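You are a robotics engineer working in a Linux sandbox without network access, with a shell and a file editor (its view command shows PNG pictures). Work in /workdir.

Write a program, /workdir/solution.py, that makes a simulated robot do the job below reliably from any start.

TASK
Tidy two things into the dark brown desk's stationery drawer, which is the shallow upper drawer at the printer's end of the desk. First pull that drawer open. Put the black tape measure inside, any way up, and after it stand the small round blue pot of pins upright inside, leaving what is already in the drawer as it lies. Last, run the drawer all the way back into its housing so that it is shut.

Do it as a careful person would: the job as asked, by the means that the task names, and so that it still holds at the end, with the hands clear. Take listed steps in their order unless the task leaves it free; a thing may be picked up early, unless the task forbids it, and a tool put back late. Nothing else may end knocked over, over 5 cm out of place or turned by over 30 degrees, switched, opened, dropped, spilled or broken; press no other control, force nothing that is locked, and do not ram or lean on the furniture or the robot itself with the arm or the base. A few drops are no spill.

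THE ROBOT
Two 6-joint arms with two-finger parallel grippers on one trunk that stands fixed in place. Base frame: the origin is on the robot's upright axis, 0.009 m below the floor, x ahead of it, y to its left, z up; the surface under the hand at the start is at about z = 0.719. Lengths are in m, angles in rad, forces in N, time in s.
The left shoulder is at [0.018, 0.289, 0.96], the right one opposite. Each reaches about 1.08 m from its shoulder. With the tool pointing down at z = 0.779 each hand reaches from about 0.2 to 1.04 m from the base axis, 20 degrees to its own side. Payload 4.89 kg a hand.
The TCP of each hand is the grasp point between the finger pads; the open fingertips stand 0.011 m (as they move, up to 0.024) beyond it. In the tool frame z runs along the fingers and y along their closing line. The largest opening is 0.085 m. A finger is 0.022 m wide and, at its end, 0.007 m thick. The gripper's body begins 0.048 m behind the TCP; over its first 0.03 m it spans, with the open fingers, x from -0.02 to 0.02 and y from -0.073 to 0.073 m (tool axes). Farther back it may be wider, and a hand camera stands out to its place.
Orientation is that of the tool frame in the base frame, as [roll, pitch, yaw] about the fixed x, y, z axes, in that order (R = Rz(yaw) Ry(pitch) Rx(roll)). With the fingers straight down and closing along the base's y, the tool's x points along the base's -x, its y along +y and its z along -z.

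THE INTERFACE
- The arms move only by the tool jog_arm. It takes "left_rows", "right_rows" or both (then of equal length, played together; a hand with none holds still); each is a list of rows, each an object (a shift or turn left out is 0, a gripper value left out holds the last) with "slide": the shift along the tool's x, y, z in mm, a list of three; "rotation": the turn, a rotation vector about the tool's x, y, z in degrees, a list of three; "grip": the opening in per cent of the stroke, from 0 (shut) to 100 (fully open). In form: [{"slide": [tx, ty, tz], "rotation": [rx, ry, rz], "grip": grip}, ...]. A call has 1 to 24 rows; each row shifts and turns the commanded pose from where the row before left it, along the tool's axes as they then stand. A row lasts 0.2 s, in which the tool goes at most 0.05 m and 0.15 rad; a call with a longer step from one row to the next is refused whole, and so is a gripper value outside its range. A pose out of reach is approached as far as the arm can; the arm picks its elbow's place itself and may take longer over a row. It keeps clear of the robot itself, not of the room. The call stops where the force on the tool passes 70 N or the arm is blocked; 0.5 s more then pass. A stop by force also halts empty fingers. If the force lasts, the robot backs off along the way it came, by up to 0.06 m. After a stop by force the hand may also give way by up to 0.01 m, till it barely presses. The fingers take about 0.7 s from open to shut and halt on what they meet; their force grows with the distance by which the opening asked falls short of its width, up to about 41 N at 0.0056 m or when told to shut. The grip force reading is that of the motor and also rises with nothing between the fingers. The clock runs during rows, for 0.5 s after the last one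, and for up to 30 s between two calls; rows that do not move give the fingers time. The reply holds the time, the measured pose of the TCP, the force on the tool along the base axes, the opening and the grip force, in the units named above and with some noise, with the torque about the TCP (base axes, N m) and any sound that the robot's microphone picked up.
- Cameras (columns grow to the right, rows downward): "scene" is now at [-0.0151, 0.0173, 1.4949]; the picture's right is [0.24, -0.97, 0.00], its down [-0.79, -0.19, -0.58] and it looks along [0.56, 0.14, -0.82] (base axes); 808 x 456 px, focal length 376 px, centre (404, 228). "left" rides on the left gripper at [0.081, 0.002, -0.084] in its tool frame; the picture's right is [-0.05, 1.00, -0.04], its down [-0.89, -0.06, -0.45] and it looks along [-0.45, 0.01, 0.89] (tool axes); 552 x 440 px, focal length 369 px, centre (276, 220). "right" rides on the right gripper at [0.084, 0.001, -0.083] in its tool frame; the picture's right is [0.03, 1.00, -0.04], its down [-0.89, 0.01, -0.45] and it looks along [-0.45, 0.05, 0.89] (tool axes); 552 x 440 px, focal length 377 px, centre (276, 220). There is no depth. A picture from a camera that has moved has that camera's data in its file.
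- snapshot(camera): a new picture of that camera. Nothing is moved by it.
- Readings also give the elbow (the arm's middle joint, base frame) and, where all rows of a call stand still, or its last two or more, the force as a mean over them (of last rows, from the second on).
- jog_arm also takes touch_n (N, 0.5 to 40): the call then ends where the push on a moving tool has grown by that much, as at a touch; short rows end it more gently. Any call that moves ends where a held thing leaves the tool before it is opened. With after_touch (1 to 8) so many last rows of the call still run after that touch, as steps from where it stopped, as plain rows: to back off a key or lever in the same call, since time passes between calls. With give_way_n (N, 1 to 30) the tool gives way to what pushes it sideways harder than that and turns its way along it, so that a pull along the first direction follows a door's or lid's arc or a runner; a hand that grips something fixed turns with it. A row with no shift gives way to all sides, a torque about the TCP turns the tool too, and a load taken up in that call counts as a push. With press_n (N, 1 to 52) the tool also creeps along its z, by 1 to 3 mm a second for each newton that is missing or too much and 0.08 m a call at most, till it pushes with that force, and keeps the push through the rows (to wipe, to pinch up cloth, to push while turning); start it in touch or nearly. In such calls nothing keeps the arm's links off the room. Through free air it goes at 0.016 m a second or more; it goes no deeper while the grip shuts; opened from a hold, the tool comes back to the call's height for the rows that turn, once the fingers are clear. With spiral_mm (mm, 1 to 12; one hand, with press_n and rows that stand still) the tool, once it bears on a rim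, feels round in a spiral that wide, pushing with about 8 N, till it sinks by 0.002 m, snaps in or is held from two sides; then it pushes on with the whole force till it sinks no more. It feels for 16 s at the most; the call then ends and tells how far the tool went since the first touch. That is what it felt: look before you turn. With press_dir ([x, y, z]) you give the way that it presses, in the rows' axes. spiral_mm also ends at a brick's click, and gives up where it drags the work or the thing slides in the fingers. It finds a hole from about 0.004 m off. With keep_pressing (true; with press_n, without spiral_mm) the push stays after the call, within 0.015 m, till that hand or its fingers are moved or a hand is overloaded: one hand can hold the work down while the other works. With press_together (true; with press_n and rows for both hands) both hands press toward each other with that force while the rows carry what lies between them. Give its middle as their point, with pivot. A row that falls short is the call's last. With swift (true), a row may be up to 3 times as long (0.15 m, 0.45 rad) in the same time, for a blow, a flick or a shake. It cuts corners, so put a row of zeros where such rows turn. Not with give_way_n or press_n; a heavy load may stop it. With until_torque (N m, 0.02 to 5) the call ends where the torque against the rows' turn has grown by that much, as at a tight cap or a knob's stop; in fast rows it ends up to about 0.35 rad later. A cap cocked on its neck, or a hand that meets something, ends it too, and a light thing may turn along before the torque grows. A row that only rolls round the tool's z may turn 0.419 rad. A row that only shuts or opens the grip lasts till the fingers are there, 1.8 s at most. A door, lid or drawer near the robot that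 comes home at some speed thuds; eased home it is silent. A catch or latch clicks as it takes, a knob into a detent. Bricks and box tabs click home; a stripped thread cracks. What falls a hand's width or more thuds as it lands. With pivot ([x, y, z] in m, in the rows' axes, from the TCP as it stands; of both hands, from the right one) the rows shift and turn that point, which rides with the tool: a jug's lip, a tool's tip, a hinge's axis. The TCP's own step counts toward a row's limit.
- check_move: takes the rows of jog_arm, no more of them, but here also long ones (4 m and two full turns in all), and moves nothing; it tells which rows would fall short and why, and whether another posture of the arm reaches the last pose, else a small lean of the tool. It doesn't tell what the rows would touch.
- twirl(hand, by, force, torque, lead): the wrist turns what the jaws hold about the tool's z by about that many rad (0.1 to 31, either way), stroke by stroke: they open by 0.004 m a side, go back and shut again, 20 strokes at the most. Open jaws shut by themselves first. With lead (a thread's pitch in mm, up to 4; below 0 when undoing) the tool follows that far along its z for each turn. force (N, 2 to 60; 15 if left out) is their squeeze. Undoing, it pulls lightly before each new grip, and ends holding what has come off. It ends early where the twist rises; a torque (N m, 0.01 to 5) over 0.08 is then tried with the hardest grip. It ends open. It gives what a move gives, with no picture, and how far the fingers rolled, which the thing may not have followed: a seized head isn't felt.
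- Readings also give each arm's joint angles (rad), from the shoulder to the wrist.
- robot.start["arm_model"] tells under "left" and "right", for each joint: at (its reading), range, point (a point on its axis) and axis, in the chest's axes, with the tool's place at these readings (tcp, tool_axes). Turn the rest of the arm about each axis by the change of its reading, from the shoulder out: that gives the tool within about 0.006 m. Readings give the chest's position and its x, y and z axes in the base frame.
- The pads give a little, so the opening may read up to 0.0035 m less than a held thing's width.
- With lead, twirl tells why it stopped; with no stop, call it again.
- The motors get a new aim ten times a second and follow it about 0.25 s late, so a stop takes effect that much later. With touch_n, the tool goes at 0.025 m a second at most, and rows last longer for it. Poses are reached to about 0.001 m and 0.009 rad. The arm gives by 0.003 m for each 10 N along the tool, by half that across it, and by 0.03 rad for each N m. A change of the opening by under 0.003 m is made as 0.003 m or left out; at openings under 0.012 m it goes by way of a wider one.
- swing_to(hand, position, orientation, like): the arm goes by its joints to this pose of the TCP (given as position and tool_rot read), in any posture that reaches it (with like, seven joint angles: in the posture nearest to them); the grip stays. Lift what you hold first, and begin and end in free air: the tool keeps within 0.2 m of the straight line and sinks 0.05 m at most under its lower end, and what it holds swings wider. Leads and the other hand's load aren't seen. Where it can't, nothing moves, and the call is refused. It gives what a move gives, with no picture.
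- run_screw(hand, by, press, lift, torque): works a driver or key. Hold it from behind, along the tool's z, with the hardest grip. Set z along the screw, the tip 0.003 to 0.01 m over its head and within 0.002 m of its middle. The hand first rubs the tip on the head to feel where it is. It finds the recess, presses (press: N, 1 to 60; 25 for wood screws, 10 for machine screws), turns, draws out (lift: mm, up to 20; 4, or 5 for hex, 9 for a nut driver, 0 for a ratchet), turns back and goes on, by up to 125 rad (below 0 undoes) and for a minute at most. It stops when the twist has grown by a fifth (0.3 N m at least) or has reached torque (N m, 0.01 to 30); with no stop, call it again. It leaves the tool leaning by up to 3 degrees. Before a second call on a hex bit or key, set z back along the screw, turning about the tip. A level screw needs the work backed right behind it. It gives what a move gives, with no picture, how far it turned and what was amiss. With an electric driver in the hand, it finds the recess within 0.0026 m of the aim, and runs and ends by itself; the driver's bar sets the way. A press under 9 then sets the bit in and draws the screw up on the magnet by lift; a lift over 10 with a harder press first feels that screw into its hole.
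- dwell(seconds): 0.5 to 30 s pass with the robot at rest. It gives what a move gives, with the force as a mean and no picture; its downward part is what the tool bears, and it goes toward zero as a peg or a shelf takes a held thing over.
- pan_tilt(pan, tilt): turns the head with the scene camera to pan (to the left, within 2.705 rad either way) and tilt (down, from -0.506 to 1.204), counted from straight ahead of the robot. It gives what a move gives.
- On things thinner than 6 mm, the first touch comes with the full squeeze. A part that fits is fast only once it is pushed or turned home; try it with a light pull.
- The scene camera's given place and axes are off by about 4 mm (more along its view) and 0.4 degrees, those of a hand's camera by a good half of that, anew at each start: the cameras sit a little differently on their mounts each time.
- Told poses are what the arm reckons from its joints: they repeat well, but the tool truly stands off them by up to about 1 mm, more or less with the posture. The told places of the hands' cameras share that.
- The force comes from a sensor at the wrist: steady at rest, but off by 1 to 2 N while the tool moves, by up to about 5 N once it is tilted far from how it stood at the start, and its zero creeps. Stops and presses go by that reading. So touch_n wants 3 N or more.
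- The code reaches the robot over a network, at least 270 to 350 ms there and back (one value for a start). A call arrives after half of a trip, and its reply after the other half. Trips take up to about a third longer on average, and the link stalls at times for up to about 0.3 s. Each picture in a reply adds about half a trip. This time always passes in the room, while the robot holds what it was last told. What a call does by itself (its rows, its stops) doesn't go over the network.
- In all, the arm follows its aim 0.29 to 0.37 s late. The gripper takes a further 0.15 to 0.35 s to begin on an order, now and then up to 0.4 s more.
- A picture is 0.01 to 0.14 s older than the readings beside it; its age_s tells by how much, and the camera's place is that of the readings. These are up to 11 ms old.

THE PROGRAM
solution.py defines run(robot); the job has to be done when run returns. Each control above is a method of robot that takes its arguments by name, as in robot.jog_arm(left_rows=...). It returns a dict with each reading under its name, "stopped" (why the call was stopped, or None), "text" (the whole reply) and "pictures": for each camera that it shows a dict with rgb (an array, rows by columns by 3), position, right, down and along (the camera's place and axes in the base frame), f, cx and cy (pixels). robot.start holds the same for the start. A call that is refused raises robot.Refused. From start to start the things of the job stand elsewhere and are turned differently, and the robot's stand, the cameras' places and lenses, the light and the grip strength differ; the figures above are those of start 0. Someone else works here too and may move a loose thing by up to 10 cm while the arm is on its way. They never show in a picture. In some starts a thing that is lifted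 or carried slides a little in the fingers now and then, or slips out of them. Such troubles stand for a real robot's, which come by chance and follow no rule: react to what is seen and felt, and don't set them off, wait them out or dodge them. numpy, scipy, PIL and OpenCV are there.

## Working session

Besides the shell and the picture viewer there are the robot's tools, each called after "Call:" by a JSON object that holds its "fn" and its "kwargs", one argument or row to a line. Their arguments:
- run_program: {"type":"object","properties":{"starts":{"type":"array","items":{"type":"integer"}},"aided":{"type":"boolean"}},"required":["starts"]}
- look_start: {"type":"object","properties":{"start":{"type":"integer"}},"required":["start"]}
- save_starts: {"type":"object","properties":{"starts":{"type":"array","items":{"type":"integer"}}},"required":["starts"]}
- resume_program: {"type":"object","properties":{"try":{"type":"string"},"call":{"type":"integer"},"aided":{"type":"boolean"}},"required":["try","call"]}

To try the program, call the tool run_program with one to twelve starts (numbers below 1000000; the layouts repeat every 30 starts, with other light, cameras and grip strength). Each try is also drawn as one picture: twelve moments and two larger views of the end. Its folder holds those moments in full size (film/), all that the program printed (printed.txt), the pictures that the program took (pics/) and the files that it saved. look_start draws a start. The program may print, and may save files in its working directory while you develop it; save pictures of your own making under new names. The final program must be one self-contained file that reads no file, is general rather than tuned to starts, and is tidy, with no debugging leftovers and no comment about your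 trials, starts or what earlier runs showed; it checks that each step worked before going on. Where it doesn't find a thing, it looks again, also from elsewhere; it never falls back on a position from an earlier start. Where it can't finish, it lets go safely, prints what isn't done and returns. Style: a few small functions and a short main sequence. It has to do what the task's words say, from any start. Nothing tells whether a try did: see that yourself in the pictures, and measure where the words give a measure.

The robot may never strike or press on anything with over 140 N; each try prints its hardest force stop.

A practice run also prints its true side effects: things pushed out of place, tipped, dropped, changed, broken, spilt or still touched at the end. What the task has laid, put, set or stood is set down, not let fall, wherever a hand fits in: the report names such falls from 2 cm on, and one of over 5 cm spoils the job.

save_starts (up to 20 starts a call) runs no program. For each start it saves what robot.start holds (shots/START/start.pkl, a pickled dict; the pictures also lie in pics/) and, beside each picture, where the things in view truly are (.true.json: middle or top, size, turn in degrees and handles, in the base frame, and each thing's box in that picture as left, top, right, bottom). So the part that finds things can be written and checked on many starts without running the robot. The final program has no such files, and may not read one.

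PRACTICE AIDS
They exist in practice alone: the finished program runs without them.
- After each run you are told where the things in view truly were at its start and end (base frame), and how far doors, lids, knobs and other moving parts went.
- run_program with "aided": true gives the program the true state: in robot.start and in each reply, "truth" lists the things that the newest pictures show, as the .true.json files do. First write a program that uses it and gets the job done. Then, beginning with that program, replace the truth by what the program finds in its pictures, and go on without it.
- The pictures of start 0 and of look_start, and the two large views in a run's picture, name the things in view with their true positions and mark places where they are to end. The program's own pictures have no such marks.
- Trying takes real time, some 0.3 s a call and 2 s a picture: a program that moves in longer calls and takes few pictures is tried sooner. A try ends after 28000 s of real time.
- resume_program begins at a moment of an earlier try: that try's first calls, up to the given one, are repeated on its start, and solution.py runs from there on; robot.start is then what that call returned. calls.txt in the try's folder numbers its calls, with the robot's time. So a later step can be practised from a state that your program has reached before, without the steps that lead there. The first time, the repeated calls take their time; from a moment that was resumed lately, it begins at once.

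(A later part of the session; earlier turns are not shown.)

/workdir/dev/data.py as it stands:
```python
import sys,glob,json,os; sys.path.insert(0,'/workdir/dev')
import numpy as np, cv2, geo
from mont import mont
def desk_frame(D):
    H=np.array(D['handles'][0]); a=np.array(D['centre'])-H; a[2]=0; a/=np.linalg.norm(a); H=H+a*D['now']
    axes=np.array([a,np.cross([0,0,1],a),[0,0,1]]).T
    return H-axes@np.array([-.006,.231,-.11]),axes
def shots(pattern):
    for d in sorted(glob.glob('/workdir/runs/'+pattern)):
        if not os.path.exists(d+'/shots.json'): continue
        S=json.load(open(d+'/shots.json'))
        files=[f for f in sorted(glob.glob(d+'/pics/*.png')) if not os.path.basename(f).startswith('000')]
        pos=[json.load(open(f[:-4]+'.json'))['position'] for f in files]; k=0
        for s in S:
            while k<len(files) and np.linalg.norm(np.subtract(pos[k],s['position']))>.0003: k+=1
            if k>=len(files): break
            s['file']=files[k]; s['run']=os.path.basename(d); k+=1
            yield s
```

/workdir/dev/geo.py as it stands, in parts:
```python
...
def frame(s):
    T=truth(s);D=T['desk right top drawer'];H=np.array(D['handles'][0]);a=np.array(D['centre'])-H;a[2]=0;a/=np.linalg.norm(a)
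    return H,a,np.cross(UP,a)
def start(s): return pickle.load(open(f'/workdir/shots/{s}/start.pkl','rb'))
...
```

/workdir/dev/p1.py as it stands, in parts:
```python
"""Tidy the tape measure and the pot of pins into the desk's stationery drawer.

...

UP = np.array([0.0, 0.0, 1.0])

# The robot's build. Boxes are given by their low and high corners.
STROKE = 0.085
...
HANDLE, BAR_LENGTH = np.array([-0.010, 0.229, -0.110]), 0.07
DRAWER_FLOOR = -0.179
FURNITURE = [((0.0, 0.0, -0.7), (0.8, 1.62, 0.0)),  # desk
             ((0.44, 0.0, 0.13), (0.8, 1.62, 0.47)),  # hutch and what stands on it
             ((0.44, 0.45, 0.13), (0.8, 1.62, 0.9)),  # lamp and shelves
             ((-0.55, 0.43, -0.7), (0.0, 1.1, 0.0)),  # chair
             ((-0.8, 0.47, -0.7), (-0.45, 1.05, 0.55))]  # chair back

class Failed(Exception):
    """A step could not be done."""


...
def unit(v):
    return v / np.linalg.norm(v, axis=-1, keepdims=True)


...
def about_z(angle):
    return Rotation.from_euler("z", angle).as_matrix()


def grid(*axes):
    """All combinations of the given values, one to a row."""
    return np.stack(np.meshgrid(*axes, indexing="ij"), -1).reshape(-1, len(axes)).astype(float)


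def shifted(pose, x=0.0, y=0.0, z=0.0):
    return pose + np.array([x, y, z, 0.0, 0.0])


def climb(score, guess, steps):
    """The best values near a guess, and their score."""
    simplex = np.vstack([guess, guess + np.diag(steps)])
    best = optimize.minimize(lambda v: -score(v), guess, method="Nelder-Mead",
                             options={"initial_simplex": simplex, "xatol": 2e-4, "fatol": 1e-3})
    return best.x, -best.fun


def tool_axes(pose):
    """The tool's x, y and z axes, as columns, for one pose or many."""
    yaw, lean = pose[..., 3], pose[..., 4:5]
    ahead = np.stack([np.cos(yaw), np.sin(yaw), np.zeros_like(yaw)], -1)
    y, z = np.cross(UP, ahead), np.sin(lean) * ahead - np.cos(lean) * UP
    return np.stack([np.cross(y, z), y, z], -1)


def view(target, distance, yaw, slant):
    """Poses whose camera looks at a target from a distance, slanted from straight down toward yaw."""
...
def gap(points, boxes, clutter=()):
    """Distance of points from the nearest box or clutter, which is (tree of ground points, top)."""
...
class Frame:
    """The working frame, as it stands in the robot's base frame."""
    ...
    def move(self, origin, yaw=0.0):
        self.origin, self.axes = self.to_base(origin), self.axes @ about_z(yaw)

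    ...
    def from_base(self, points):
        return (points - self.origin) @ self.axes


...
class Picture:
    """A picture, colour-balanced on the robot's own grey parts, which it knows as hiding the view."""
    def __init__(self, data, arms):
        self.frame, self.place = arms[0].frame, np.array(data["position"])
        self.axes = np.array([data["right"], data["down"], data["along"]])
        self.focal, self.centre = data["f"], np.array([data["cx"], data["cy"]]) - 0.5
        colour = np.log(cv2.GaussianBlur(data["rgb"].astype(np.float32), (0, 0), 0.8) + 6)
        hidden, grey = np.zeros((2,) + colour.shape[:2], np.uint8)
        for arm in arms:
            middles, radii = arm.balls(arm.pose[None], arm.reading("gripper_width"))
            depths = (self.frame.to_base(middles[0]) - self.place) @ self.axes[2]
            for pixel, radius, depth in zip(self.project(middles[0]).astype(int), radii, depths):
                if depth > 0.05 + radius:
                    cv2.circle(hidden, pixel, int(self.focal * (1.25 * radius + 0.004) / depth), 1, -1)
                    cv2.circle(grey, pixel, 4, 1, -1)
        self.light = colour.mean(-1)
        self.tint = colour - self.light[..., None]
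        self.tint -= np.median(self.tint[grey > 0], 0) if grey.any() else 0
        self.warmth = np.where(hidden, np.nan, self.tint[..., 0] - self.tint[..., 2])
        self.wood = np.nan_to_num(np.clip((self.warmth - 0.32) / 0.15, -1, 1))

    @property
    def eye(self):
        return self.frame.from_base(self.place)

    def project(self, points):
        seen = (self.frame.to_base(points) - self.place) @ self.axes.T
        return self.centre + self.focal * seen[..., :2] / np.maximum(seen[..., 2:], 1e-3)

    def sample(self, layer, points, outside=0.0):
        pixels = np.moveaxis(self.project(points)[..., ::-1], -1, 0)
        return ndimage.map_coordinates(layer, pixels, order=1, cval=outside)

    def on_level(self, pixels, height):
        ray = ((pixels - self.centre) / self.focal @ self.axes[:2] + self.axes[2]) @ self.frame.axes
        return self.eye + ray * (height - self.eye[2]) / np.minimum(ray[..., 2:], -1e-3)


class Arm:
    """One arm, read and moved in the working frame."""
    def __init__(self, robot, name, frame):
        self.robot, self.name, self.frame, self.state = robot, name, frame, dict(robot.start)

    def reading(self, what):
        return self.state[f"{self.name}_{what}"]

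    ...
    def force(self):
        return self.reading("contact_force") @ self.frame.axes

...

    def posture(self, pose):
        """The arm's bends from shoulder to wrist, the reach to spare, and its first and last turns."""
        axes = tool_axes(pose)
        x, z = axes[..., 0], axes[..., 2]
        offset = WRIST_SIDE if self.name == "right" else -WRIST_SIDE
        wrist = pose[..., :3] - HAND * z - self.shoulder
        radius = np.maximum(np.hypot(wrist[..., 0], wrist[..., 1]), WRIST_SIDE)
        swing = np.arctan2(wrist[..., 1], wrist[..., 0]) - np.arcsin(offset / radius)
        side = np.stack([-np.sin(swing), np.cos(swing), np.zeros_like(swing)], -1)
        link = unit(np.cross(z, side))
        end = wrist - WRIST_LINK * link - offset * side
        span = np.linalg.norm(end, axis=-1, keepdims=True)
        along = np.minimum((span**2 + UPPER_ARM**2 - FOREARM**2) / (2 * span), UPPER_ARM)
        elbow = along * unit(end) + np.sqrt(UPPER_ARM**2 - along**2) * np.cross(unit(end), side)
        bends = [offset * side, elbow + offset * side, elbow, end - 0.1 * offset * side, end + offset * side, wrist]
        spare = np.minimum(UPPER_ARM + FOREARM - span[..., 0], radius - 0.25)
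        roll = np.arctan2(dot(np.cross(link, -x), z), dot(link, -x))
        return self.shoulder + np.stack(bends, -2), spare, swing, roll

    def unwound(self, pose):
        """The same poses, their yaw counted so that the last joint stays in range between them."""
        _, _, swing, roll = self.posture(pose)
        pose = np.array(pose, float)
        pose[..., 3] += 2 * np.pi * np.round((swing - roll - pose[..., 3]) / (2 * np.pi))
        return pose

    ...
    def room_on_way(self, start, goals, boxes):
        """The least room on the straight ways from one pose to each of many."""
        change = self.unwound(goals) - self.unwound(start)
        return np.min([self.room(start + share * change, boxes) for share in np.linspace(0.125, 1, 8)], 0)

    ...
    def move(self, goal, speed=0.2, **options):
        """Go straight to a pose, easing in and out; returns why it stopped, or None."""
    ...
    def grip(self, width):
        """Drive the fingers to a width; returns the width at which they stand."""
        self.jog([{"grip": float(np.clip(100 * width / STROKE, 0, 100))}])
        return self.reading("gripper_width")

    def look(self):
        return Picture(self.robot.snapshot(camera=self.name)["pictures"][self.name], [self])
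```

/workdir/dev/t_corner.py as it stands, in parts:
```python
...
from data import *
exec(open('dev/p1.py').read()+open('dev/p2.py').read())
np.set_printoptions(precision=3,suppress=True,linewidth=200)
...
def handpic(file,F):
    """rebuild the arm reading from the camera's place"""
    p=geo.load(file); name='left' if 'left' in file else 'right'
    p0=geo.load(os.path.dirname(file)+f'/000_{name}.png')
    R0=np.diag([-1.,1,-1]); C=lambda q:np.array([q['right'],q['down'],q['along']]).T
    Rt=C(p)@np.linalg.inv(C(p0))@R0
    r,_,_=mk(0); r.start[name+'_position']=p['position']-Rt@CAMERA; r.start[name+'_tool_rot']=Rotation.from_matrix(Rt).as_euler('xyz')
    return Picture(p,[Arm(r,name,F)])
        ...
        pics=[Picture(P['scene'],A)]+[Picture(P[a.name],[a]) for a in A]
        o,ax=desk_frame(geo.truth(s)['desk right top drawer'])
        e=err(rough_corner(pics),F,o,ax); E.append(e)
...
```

```bash
cd /workdir; python3 - <<'E'
s=open('dev/p1.py').read()
a=s.index('    @property\n    def rest'); b=s.index('    def posture')
s=s[:a]+s[b:]
s=s.replace("""robot, name, frame, dict(robot.start)
""","""robot, name, frame, dict(robot.start)
        self.parked = False
""")
s=s.rstrip()+'''

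    def park(self):
        """Draw the hand up and in toward its shoulder, clear of the desk and of the other arm."""
        if self.parked:
            return
        self.rise()
        outward = unit((self.frame.from_base(self.robot.start[f"{self.name}_position"]) - self.shoulder) * [1, 1, 0])
        if self.move(np.r_[self.shoulder + 0.38 * outward + 0.47 * UP, np.arctan2(outward[1], outward[0]), 0]):
            raise Failed(f"the {self.name} arm is blocked")
        self.parked = True

    def rise(self):
        if self.pose[2] < SAFE_HEIGHT - 0.01:
            self.move(above(self.pose))


class Body:
    """Both arms, of which one works at a time."""

    def __init__(self, robot):
        self.robot, self.frame = robot, Frame()
        self.arms = [Arm(robot, name, self.frame) for name in ("right", "left")]

    def use(self, arm):
        for other in self.arms:
            if other is not arm:
                other.park()
        arm.parked = False
        return arm

    def park(self):
        for arm in self.arms:
            arm.park()

    def look_round(self, pan):
        self.robot.pan_tilt(pan=pan, tilt=0.85)
        return Picture(self.robot.snapshot(camera="scene")["pictures"]["scene"], self.arms)

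    def look_down_at(self, target, distance):
        """Take a picture of a place from as nearly above it as either hand has room for."""
        slant, yaw = grid(np.arange(-1.0, 1.01, 0.1), YAWS).T
        choices = []
        for arm in self.arms:
            arm.rise()
            poses = arm.unwound(view(np.array(target), distance, yaw, slant))
            room = np.minimum(arm.room_on_way(arm.pose, poses, FURNITURE) - 0.02, poses[:, 2] - SAFE_HEIGHT)
            cost = np.abs(slant) + 0.08 * np.abs(poses[:, 3] - arm.pose[3]) + 0.3 * arm.parked - 100 * room.clip(max=0)
            choices.append((cost.min(), arm, poses[np.argmin(cost)]))
        _, arm, pose = min(choices, key=lambda choice: choice[0])
        self.use(arm).move(pose)
        return arm.look()


'''
s=s.replace('''def climb(''','''def above(pose):
    """The same poses at the height at which a held thing clears what stands on the desk."""
    return np.where(np.arange(5) == 2, SAFE_HEIGHT, pose)


def climb(''')
s=s.replace('''UP = np.array([0.0, 0.0, 1.0])
''','''UP = np.array([0.0, 0.0, 1.0])
YAWS = np.arange(24) * np.pi / 12
''').replace("DRAWER_FLOOR = -0.179\n","DRAWER_FLOOR, DRAWER_TRAVEL, SAFE_HEIGHT = -0.179, 0.372, 0.115\nDRAWER_FRONT, DRAWER_SIDES = 0.048, (0.056, 0.402)\n")
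open('dev/p1.py','w').write(s)
E
cat > dev/p2.py <<'E'
# ---------------------------------------------------------------- finding the desk

def rough_corner(pictures, radius, turn):
    """Match the desk's plan to the wood in view, within a radius and turn of the working frame."""
    cell, size = 0.02, 171
    span = cell * (np.arange(size) - size // 2)
    levels = []
    for height in (0.0, -0.4):
        seen = np.ma.masked_invalid([p.sample(p.warmth, grid(span, span, [height]), np.nan) for p in pictures])
        levels.append(np.clip((seen.mean(0).filled(np.nan).reshape(size, size) - 0.6) / 0.2, -1, 1))
    top, solid = np.nan_to_num(levels[0]), np.nan_to_num(np.fmin(*levels))
    x, y = np.meshgrid(cell * np.arange(-7.5, 22), cell * np.arange(-7.5, 65), indexing="ij")
    on_desk = (x > 0) & (y > 0)
    plans = 0.6 * on_desk, -1.0 * ~on_desk * (y < 0.9)
    near = np.linalg.norm(grid(span, span), axis=1).reshape(size, size) < radius
    matches = []
    for degrees in np.arange(-turn, turn, 3.0):
        warp = cv2.getRotationMatrix2D((size // 2, size // 2), -degrees, 1)
        match = near * sum(cv2.filter2D(cv2.warpAffine(level, warp, (size, size)), -1, plan, anchor=(8, 8))
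                           for level, plan in zip((top, solid), plans))
        best, yaw = np.array(np.unravel_index(np.argmax(match), match.shape)), np.radians(degrees)
        matches.append((match.max(), *about_z(yaw)[:2, :2] @ (span[best] - cell / 2), yaw))
    return np.array(max(matches)[1:])


def exact_corner(picture):
    """Fit the two edges of the desk top, seen from above; returns (x, y, yaw) and a score up to 1."""
    front, end = np.linspace(0.01, 0.36, 50), np.linspace(0.01, 0.26, 36)

    def contrast(corner, margin):
        sides = [np.vstack([grid([offset], front, [0]), grid(end, [offset], [0])])
                 for offset in margin * np.array([0.3, 0.6, 1, -0.3, -0.6, -1])]
        wood = picture.sample(picture.wood, sides @ about_z(corner[2]).T + [*corner[:2], 0])
        return (wood[:3].mean() - wood[3:].mean()) / 2

    def settle(corner):
        for margin in (0.12, 0.04, 0.012, 0.004):
            corner, score = climb(lambda c: contrast(c, margin), corner, margin * np.array([0.5, 0.5, 2]))
        return corner, score

    return max(map(settle, (np.zeros(3), rough_corner([picture], 0.3, 36))), key=lambda fit: fit[1])


def find_desk(body):
    """Lay the working frame on the desk's corner."""
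    first = body.robot.start["pictures"]
    pictures = [Picture(first["scene"], body.arms)] + [Picture(first[arm.name], [arm]) for arm in body.arms]
    body.park()
    pictures += [arm.look() for arm in body.arms]
    for pan in (0.0, -0.7, 0.7):
        pictures.append(body.look_round(pan))
        x, y, yaw = rough_corner(pictures, 1.0, 180)
        body.frame.move(np.array([x, y, 0]), yaw)
        for _ in range(3):
            pictures.append(body.look_down_at((0.1, 0.14, 0), 0.48))
            (x, y, yaw), score = exact_corner(pictures[-1])
            if score < 0.3:
                break
            body.frame.move(np.array([x, y, 0]), yaw)
            if score > 0.6 and np.hypot(x, y) < 0.04:
                return
    raise Failed("the desk was not found")


# ---------------------------------------------------------------- the drawer

def fit_bar(pictures, near):
    """Where the pictures show a chrome bar near a place, and a score up to 1. One picture gives no height."""
    bar = grid([0], np.outer([-1, 1], np.linspace(0.014, BAR_LENGTH / 2 - 0.002, 6)).ravel(), [0])
    ends = grid([0], np.outer([-1, 1], BAR_LENGTH / 2 + np.array([0.002, 0.005])).ravel(), [0])

    def likeness(middles):
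        scores = []
        for picture in pictures:
            across = unit(np.cross(near - picture.eye, [0, 1, 0]))
            on = np.vstack([bar + d * across for d in (-0.003, -0.001, 0.001, 0.003)])
            beside = np.vstack([bar + d * across for d in (-0.007, 0.007)] + [ends] * 4)
            wood_on, wood_beside = (picture.sample(picture.wood, middles[..., None, :] + points).mean(-1)
                                    for points in (on, beside))
            scores.append((wood_beside - wood_on) / 2)
        return np.mean(scores, 0)

    free = np.array([1, 1, len(pictures) > 1])
    middles = near + free * grid(np.arange(-0.06, 0.03, 0.003), *[np.arange(-0.024, 0.025, 0.003)] * 2)
    return climb(likeness, middles[np.argmax(likeness(middles))], 0.002 * free)


def find_bar(arm):
    """Sight the upper drawer's handle from above and from the front."""
    for aside in (0.0, -0.2, 0.15):
        pictures = []
        for distance, slant in ((0.36, 0.45), (0.22, 1.2)):
            arm.move(view(HANDLE, distance, aside, slant))
            pictures.append(arm.look())
        bar, score = fit_bar(pictures, HANDLE)
        if score > 0.5:
            return bar
    raise Failed("the drawer's handle was not found")


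def bar_grip(bar):
    return np.r_[bar + [-0.005, 0, 0.005], 0, 0.5]


def holds_bar(arm):
    return abs(arm.reading("gripper_width") - BAR_LENGTH) < 0.005


def take_bar(arm, grip):
    """Come down over the handle and pinch it by its ends, trying beside the aim if a finger lands on it."""
    for x, y in ((0, 0), (-0.003, 0.005), (-0.003, -0.005), (0.005, 0)):
        aim = shifted(grip, x, y)
        arm.move(shifted(aim, x=-0.015, z=0.025))
        if not arm.move(aim, touch_n=5):
            arm.grip(0)
            if holds_bar(arm):
                return
        release_bar(arm)
    raise Failed("the drawer's handle could not be gripped")


def release_bar(arm):
    arm.grip(STROKE)
    arm.move(shifted(arm.pose, x=-0.012, z=0.035))


def open_drawer(body):
    """Pull the drawer out; returns the arm that did it and its grips on the shut and the open drawer."""
    travels = np.linspace(0.03, DRAWER_TRAVEL, 58)
    way = bar_grip(HANDLE) - np.outer(travels, [1, 0, 0, 0, 0])
    reach = {arm: travels[np.minimum.accumulate(arm.room(way, FURNITURE)) > 0.005].max(initial=0)
             for arm in body.arms}
    arm = body.use(max(body.arms, key=reach.get))
    bar = find_bar(arm)
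    body.frame.move((bar - HANDLE) * [0, 1, 1])
    take_bar(arm, bar_grip(np.r_[bar[0], HANDLE[1:]]))
    shut = arm.pose
    arm.move(shifted(shut, x=-reach[arm]), speed=0.1, give_way_n=6)
    out, held = arm.pose, holds_bar(arm)
    release_bar(arm)
    if not held or shut[0] - out[0] < 0.25:
        raise Failed("the drawer did not open")
    return Drawer(arm, shut, out)


def shut_drawer(body, drawer):
    """Push the drawer back by its handle, and ease it home until it bears on its stop."""
    arm = body.use(drawer.arm)
    arm.move(above(drawer.out))
    take_bar(arm, drawer.out)
    arm.move(shifted(drawer.shut, x=-0.012), speed=0.08, give_way_n=6)
    drag = -arm.force[0]
    for _ in range(20):
        if arm.move(shifted(arm.pose, x=0.0025)) or -arm.force[0] > drag + 14:
            break
    home = arm.pose[0] > drawer.shut[0] - 0.004
    release_bar(arm)
    arm.move(shifted(arm.pose, x=-0.05, z=0.03))
    if not home:
        raise Failed("the drawer did not go all the way in")


E
cat > dev/p3.py <<'E'
# ---------------------------------------------------------------- finding the things

def rings(*levels):
    """Points round an upright axis, for each (radius, height)."""
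    return np.array([(r * np.cos(a), r * np.sin(a), z) for r, z in levels for a in YAWS])


def on_side(points, height):
    """An upright shape laid over with its top toward x and its axis at a height."""
    return points[:, ::-1] + [-0.019, 0, height]


CASE = rings((0.024, -0.001), (0.034, 0.004), (0.034, 0.034), (0.024, 0.039))
STANDING_CASE = np.vstack([on_side(CASE, 0.034)[:, [1, 0, 2]], grid([-0.033, 0.033], [-0.015, 0.015], [0.002])])
JAR, CAP = rings((0.02, 0.0), (0.02, 0.032)), rings((0.0125, 0.037), (0.0125, 0.045))

TAPE = Thing("tape measure", "dark", 0.04, [
    Lie({"dark": STANDING_CASE}, 0.03, [(k * np.pi / 2, 0.072 if k % 2 else 0.036, 0) for k in range(4)]),
    Lie({"dark": CASE}, 0.021, [(yaw, 0.072, 0) for yaw in YAWS])])
POT = Thing("pot of pins", "blue", 0.021, [
    Lie({"blue": JAR, "pale": CAP}, 0.022, [(yaw, 0.04, 0) for yaw in YAWS]),
    Lie({"blue": on_side(JAR, 0.02), "pale": on_side(CAP, 0.02)}, 0.022,
        [(0, 0.04, np.pi / 2), (np.pi, 0.04, -np.pi / 2)])])


def covered(picture, points):
    """The pixels that a convex shape covers."""
    mask = np.zeros(picture.wood.shape, np.uint8)
    hull = cv2.convexHull(np.int32(16 * picture.project(points).clip(-4000, 4000)))
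    return cv2.fillConvexPoly(mask, hull, 1, shift=4) > 0


def surface_pixels(picture, surface):
    """Where each pixel's ray meets a surface's level, and whether that is on the surface."""
    ground = picture.on_level(np.dstack(np.indices(picture.wood.shape)[::-1]), surface.level)[..., :2]
    return ground, np.all((ground > surface.low) & (ground < surface.high), -1)


def colours(picture, on_surface):
    """How well each pixel suits the colours of the things, from -1 to 1."""
    plain = -picture.wood
    blue = np.nan_to_num(np.clip((-picture.warmth - 0.25) / 0.15, 0, 1))
    bright = np.clip((picture.light - np.median(picture.light[on_surface]) - 0.5) / 0.2, 0, 1)
    layers = {"dark": np.minimum(plain, 1 - 2 * blue - 1.3 * bright),
              "blue": np.minimum(plain, 0.3 + 0.7 * blue),
              "pale": np.minimum(plain, 0.6 + 0.4 * bright - 1.6 * blue)}
    return {name: np.where(on_surface | (blue > 0), layer, layer.clip(max=0.3)) for name, layer in layers.items()}


def fit_lie(picture, layers, lie, pixel, level):
    """Fit a thing's outline, lying one way, to the colours round a pixel; returns the gain and (x, y, yaw)."""
    middle = picture.on_level(pixel, level + lie.grip_height)
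    size = 0.09 * picture.focal / np.linalg.norm(middle - picture.eye)
    zoom = 80 / size
    warp = zoom * np.c_[np.eye(2), size - pixel]
    crops = {name: cv2.warpAffine(layers[name], warp, (160, 160)) for name in lie.parts}

    def gain(place):
        parts = np.zeros((160, 160), np.uint8)
        for index, points in enumerate(lie.parts.values(), 1):
            outline = zoom * (picture.project(points @ about_z(place[2]).T + [*place[:2], level]) + size - pixel)
            cv2.fillConvexPoly(parts, cv2.convexHull(np.int32(16 * outline)), index, shift=4)
        return sum(crop[parts == index].sum() for index, crop in enumerate(crops.values(), 1))

    guesses = sorted(grid(middle[:1], middle[1:2], YAWS), key=gain)[-4:]
    place, best = max((climb(gain, guess, [0.006, 0.006, 0.15]) for guess in guesses), key=lambda fit: fit[1])
    return best, place


def spot(picture, thing, surface):
    """The best sighting of a thing on a surface, or None."""
    on_surface = surface_pixels(picture, surface)[1]
    if not on_surface.any():
        return None
    layers = colours(picture, on_surface)
    mask = ndimage.binary_opening((layers[thing.colour] > 0.6) & on_surface)
    _, _, stats, middles = cv2.connectedComponentsWithStats(np.uint8(ndimage.binary_closing(mask, iterations=5)))
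    sightings = []
    for blob in 1 + np.argsort(-stats[1:, 4])[:5]:
        if stats[blob, 4] < 60:
            break
        fits = [fit_lie(picture, layers, lie, middles[blob], surface.level) for lie in thing.lies]
        (_, place), lie = max(zip(fits, thing.lies), key=lambda pair: pair[0][0])
        inside = covered(picture, np.vstack([*lie.parts.values()]) @ about_z(place[2]).T + [*place[:2], surface.level])
        rim = ndimage.binary_dilation(inside, iterations=8) & ~ndimage.binary_dilation(inside, iterations=2)
        filled, own = picture.wood < 0, layers[thing.colour] > 0.6
        score = filled[inside].mean() - own[rim].mean()
        if score > 0.6 and own[inside].mean() > 0.25:
            sightings.append(Sighting(score, lie, place, surface, clutter(picture, surface, inside | rim)))
    return max(sightings, key=lambda seen: seen.score, default=None)


def clutter(picture, surface, apart=None):
    """What else lies on a surface. Glare on the polished desk is told from things by its soft edge."""
    ground, on_surface = surface_pixels(picture, surface)
    redness = picture.tint[..., 0] - picture.tint[..., 1]
    mask = picture.wood < 0
    if surface is DESK:
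        mask &= ndimage.morphological_gradient(picture.wood, 5) > 1.3
    else:
        mask |= redness > np.median(redness[on_surface]) + 0.25
    if apart is not None:
        mask &= ~ndimage.binary_fill_holes(apart)
    blobs = ndimage.label(ndimage.binary_fill_holes(mask & on_surface), np.ones((3, 3)))[0]
    mask = (blobs > 0) & (np.bincount(blobs.ravel())[blobs] > 25)
    return cKDTree(np.unique(np.round(ground[mask] / 0.003), axis=0) * 0.003), surface.level + surface.clutter_height


def search(body, thing, drawer, last=None):
    """Look for a thing: where it last was, then over the desk and in the drawer, twice from different heights."""
    inside = drawer.inside
    views = [(DESK, (0.22, 0.24)), (DESK, (0.22, 0.55)), (inside, (inside.low + inside.high) / 2),
             (DESK, (0.35, 0.15)), (DESK, (0.1, 0.4)), (DESK, (0.3, 0.75))]
    for distance in (0.45, 0.34):
        for surface, place in ([last] if last else []) + views:
            seen = spot(body.look_down_at((*place, surface.level), distance), thing, surface)
            if seen:
                return seen
    raise Failed(f"the {thing.name} was not found")


# ---------------------------------------------------------------- moving the things

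def gripping(points, yaws, lean):
    """Poses that have given points between the pads, just beyond the tool's centre point."""
    poses = np.array([[*point, yaw, lean] for point in points for yaw in yaws])
    poses[:, :3] -= 0.008 * tool_axes(poses)[..., 2]
    return poses


def shortfall(room, wanted=0.012):
    """The cost of having less room than wanted; endless where there is next to none."""
    return np.where(room > 0.002, 300 * np.maximum(wanted - room, 0), np.inf)


def room_to_descend(arm, poses, boxes, piles, opening):
    return np.min([arm.room(poses + share * (above(poses) - poses), boxes, piles, opening)
                   for share in (0, 0.2, 0.5, 1)], 0)


def free_spots(thing, drawer):
    """The places on the drawer's floor with most room round the thing, and that room."""
    inside = drawer.inside
    spots = grid(*map(np.arange, inside.low, inside.high, (0.015, 0.015)), [DRAWER_FLOOR + 0.02])
    room = gap(spots, drawer.boxes, drawer.contents) - thing.radius
    best = np.argsort(-room)[:40]
    return spots[best, :2], room[best]


def plan(arm, thing, seen, drawer):
    """The best way for an arm to take a thing and stand it in the drawer, or None."""
    spots, margins = free_spots(thing, drawer)
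    height, (x, y, yaw) = seen.lie.grip_height, seen.place
    boxes = drawer.boxes + [((-0.4, 0, -0.7), (0, 0.43, DRAWER_FLOOR))]
    plans = []
    for lean in sorted(np.arange(-1.1, 0.81, 0.1), key=abs):
        for width, righting in {grip[1:] for grip in seen.lie.grips}:
            opening, base_cost = min(width + 0.026, STROKE), abs(lean) + 20 * width
            if plans and base_cost > min(p.cost for p in plans):
                continue
            turns = [yaw + grip[0] for grip in seen.lie.grips if grip[1:] == (width, righting)]
            picks = arm.unwound(gripping([(x, y, seen.surface.level + height)], turns, lean))
            pick_cost = shortfall(room_to_descend(arm, picks, boxes, [seen.clutter], opening))
            if np.isinf(pick_cost.min()):
                continue
            pick_cost += base_cost + 0.1 * np.abs(picks[:, 3:] - arm.pose[3:]).sum(1) + 0.5 * arm.parked
            places = arm.unwound(gripping(np.c_[spots, [DRAWER_FLOOR + height] * len(spots)], YAWS, lean + righting))
            place_cost = shortfall(room_to_descend(arm, places, boxes, drawer.contents, opening))
            place_cost += np.repeat(shortfall(margins, 0.025) / 3, len(YAWS))
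            cost = pick_cost[:, None] + place_cost + 0.1 * np.abs(picks[:, None, 3] - places[:, 3])
            for i, j in zip(*np.unravel_index(np.argsort(cost, axis=None)[:60:3], cost.shape)):
                way = carrying_way(picks[i], places[j])
                if cost[i, j] < np.inf and arm.room_on_way(way[:-1], way[1:], FURNITURE).min() > 0:
                    plans.append(Plan(cost[i, j], arm, opening, picks[i], places[j]))
                    break
    return min(plans, key=lambda p: p.cost, default=None)


def carrying_way(pick, place):
    """From above one pose to above another, keeping over the desk or the drawer."""
    middle = (pick + place) / 2
    if pick[0] > 0:
        middle[:2] = max(middle[0], 0.05), place[1]
    return above(np.array([pick, middle, place]))


def set_down(arm, place, opening):
    """Lower a held thing till it touches, and let go; returns whether it was still held."""
    arm.move(shifted(place, z=0.025), speed=0.15)
    if holding(arm):
        arm.move(shifted(place, z=-0.012), speed=0.014, touch_n=4)
    held = holding(arm)
    arm.grip(opening)
    arm.rise()
    arm.grip(STROKE)
    return held


def holding(arm):
    return arm.reading("gripper_width") > 0.015


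def put_away(body, thing, drawer):
    """Move a thing into the drawer, over again if need be, till it is seen to stand there."""
    inside = drawer.inside
    drawer.contents = [clutter(body.look_down_at((*(inside.low + inside.high) / 2, DRAWER_FLOOR), 0.45), inside)]
    seen = search(body, thing, drawer)
    for _ in range(10):
        if seen.surface is not DESK and not seen.lie.grips[0][2]:
            low, high = seen.place[:2] - thing.radius, seen.place[:2] + thing.radius
            drawer.boxes.append(((*low, DRAWER_FLOOR), (*high, DRAWER_FLOOR + 0.07)))
            return
        plans = [p for p in (plan(arm, thing, seen, drawer) for arm in body.arms) if p]
        if not plans:
            raise Failed(f"no hand has room to move the {thing.name}")
        _, arm, opening, pick, place = min(plans, key=lambda p: p.cost)
        body.use(arm).move(above(pick))
        before, seen = seen, spot(arm.look(), thing, seen.surface)
        if not seen:
            seen = search(body, thing, drawer, (before.surface, before.place[:2]))
        elif seen.lie is before.lie and np.linalg.norm((seen.place - before.place)[:2]) < 0.003:
            pick = shifted(pick, *(seen.place - before.place)[:2])
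            last = carry(arm, opening, pick, place)
            seen = search(body, thing, drawer, (DESK if last[0] > 0 else inside, last[:2]))
    raise Failed(f"the {thing.name} could not be put in the drawer")


def carry(arm, opening, pick, place):
    """Take a thing and set it down; returns the pose at which the hand last had it."""
    arm.grip(opening)
    if not arm.move(pick, touch_n=5):
        arm.grip(0)
        for pose in carrying_way(pick, place):
            if not holding(arm) or arm.move(pose, speed=0.15):
                break
        else:
            set_down(arm, place, opening)
    last = arm.pose
    arm.rise()
    arm.grip(STROKE)
    return last


def run(robot):
    body = Body(robot)
    find_desk(body)
    drawer = open_drawer(body)
    put_away(body, TAPE, drawer)
    put_away(body, POT, drawer)
    shut_drawer(body, drawer)
    body.park()
E
python3 - <<'E'
s=open('/workdir/dev/p1.py').read()
s=s.replace('''

class Failed''','''
Surface = namedtuple("Surface", "level low high clutter_height")
Thing = namedtuple("Thing", "name colour radius lies")
# A way a thing can lie: its parts by colour, and its grips as (yaw, width, lean that stands it up).
Lie = namedtuple("Lie", "parts grip_height grips")
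Sighting = namedtuple("Sighting", "score lie place surface clutter")
Plan = namedtuple("Plan", "cost arm opening pick place")

DESK = Surface(0.0, np.array([0.005, 0.005]), np.array([0.5, 1.1]), 0.07)


class Failed''')
open('/workdir/dev/p1.py','w').write(s)
s=open('/workdir/dev/p2.py').read()
s=s.replace('''def fit_bar(''','''class Drawer:
    """The open drawer: the arm that works it, that arm's grips on it shut and out, its walls and contents."""

    def __init__(self, arm, shut, out):
        self.arm, self.shut, self.out = arm, shut, out
        front, (right, left) = DRAWER_FRONT + out[0] - shut[0], DRAWER_SIDES
        self.inside = Surface(DRAWER_FLOOR, np.array([front, right]), np.array([0.03, left]), 0.025)
        self.boxes = FURNITURE + [((front - 0.065, right, -0.2), (front, left, -0.06)),
                                  ((front, right - 0.03, -0.2), (0, right, -0.07)),
                                  ((front, left, -0.2), (0, left + 0.03, -0.07))]
        self.contents = []


def fit_bar(''')
open('/workdir/dev/p2.py','w').write(s)
E
cat > dev/t_spot.py <<'E'
import sys,time; sys.path.insert(0,'dev')
from t_corner import *
exec(open('dev/p3.py').read())
E={}
for s in shots(sys.argv[1]):
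    if s['tag'] in('handle','drawer','corner0'): continue
    F=Frame(); F.origin,F.axes=desk_frame(s['truth']['desk right top drawer']); p=handpic(s['file'],F)
    for th in (TAPE,POT):
        t=s['truth'][th.name]; c=F.from_base(t['centre']); uv=p.project(c); ty=np.radians(t['yaw'])-np.arctan2(F.axes[1,0],F.axes[0,0])
        vis=30<uv[0]<522 and 30<uv[1]<410 and np.isfinite(p.warmth[int(uv[1])-20:int(uv[1])+20,int(uv[0])-20:int(uv[0])+20]).all()
        t0=time.time(); r=spot(p,th,DESK); tag=f"{s['file'][14:]} {s['tag']} {th.name[:4]} vis={vis} d={np.linalg.norm(c-p.eye):.2f}"
        if r is None:
            if vis: print('MISS',tag)
            continue
        e=(r.place[:2]-c[:2])*1000; ey=(np.degrees(r.place[2]-ty)+90)%180-90 if th is TAPE else 0; lie=[l is r.lie for l in th.lies].index(True)
        if np.linalg.norm(e)>8 or abs(ey)>8 or lie: print('BAD',tag,e.round(),round(ey),'lie',lie,round(r.score,2))
        elif vis: E.setdefault(th.name,[]).append([*e,ey,r.score,time.time()-t0])
for k,v in E.items(): print(k,len(v),np.mean(v,0),np.std(v,0),np.min(v,0))
E
time python3 dev/t_spot.py '00[89]*'
```

```text
BAD 008_start32/pics/006_right.png corner1 tape vis=False d=0.54 [-139.   39.] 17 lie 0 0.77
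BAD 008_start47/pics/015_right.png tape measure tape vis=True d=0.25 [-112.  -34.] 62 lie 0 0.87
BAD 008_start47/pics/015_right.png tape measure pot  vis=True d=0.30 [5. 5.] 0 lie 1 0.89
BAD 008_start47/pics/017_right.png pot of pins pot  vis=True d=0.25 [4. 4.] 0 lie 1 0.86
BAD 008_start58/pics/009_right.png survey tape vis=False d=0.54 [14. 10.] 88 lie 1 0.69
BAD 009_start33/pics/008_right.png corner1 tape vis=False d=0.80 [ 140. -535.] -29 lie 0 0.87
BAD 009_start33/pics/010_right.png survey tape vis=False d=0.68 [ 139. -531.] -31 lie 0 0.9
BAD 009_start33/pics/013_right.png survey tape vis=True d=0.56 [-6. -5.] 17 lie 0 0.83
BAD 009_start33/pics/015_right.png tape measure tape vis=True d=0.55 [-5. -4.] 16 lie 0 0.84
BAD 009_start33/pics/017_right.png pot of pins tape vis=True d=0.55 [-6. -5.] 20 lie 0 0.83
BAD 009_start37/pics/023_right.png round tape measure tape vis=True d=0.27 [-7. -1.] 12 lie 0 0.79
BAD 009_start37/pics/028_right.png round tape measure tape vis=True d=0.27 [336. -84.] 0 lie 1 0.9
BAD 009_start37/pics/030_right.png round tape measure tape vis=True d=0.27 [  90. -185.] -13 lie 0 0.94
BAD 009_start37/pics/033_right.png round tape measure tape vis=True d=0.27 [ 178. -150.] -27 lie 0 0.79
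BAD 009_start37/pics/035_right.png pot of pins tape vis=True d=0.29 [101. 220.] 17 lie 0 1.0
BAD 009_start39/pics/009_right.png survey tape vis=False d=0.44 [ 223. -107.] 22 lie 0 0.86
BAD 009_start39/pics/013_right.png survey tape vis=False d=0.47 [222.  67.] -34 lie 1 0.91
BAD 009_start39/pics/018_right.png pot of pins tape vis=True d=0.25 [221.  69.] -24 lie 1 0.94
BAD 009_start40/pics/012_right.png survey tape vis=False d=0.56 [401. 505.] 67 lie 0 0.61
BAD 009_start40/pics/031_right.png round tape measure tape vis=True d=0.27 [ 76. -77.] -5 lie 0 0.82
BAD 009_start40/pics/031_right.png round tape measure pot  vis=False d=0.35 [-14. -10.] 0 lie 1 0.83
BAD 009_start40/pics/034_right.png round tape measure tape vis=True d=0.27 [ 69. -25.] 38 lie 0 0.69
BAD 009_start46/pics/023_right.png round pot of pins tape vis=False d=0.44 [   7. -458.] 6 lie 0 0.95
BAD 009_start51/pics/020_right.png round tape measure tape vis=True d=0.27 [18. -6.] -79 lie 0 0.67
BAD 009_start51/pics/020_right.png round tape measure pot  vis=True d=0.26 [-2. -2.] 0 lie 1 0.99
MISS 009_start51/pics/030_right.png round tape measure tape vis=True d=0.27
BAD 009_start51/pics/033_right.png round tape measure tape vis=True d=0.27 [ 169. -123.] 77 lie 0 0.86
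BAD 009_start51/pics/041_right.png round pot of pins tape vis=False d=0.36 [83. 65.] -70 lie 1 0.73
BAD 009_start51/pics/047_right.png round pot of pins tape vis=True d=0.23 [ 2. -7.] 12 lie 0 0.87
BAD 009_start53/pics/019_right.png pot of pins pot  vis=True d=0.25 [ 4. -1.] 0 lie 1 0.76
BAD 009_start54/pics/014_right.png tape measure tape vis=True d=0.25 [8. 9.] -39 lie 1 0.69
MISS 009_start54/pics/020_right.png round tape measure tape vis=True d=0.27
BAD 009_start54/pics/028_right.png round tape measure tape vis=True d=0.27 [  22. -133.] -42 lie 0 0.77
pot of pins 42 [-0.213 -0.092  0.     0.995  0.2  ] [2.664 2.418 0.    0.007 0.068] [-6.58  -5.771  0.     0.977  0.138]
tape measure 34 [-0.367  0.349  0.552  0.908  0.321] [2.066 2.44  1.86  0.069 0.097] [-3.63  -3.767 -1.903  0.683  0.122]<string>:87: RuntimeWarning: Mean of empty slice.
numpy/_core/_methods.py:144: RuntimeWarning: invalid value encountered in scalar divide
  ret = ret.dtype.type(ret / rcount)

real	0m41.138s
user	0m39.635s
sys	0m1.404s
```

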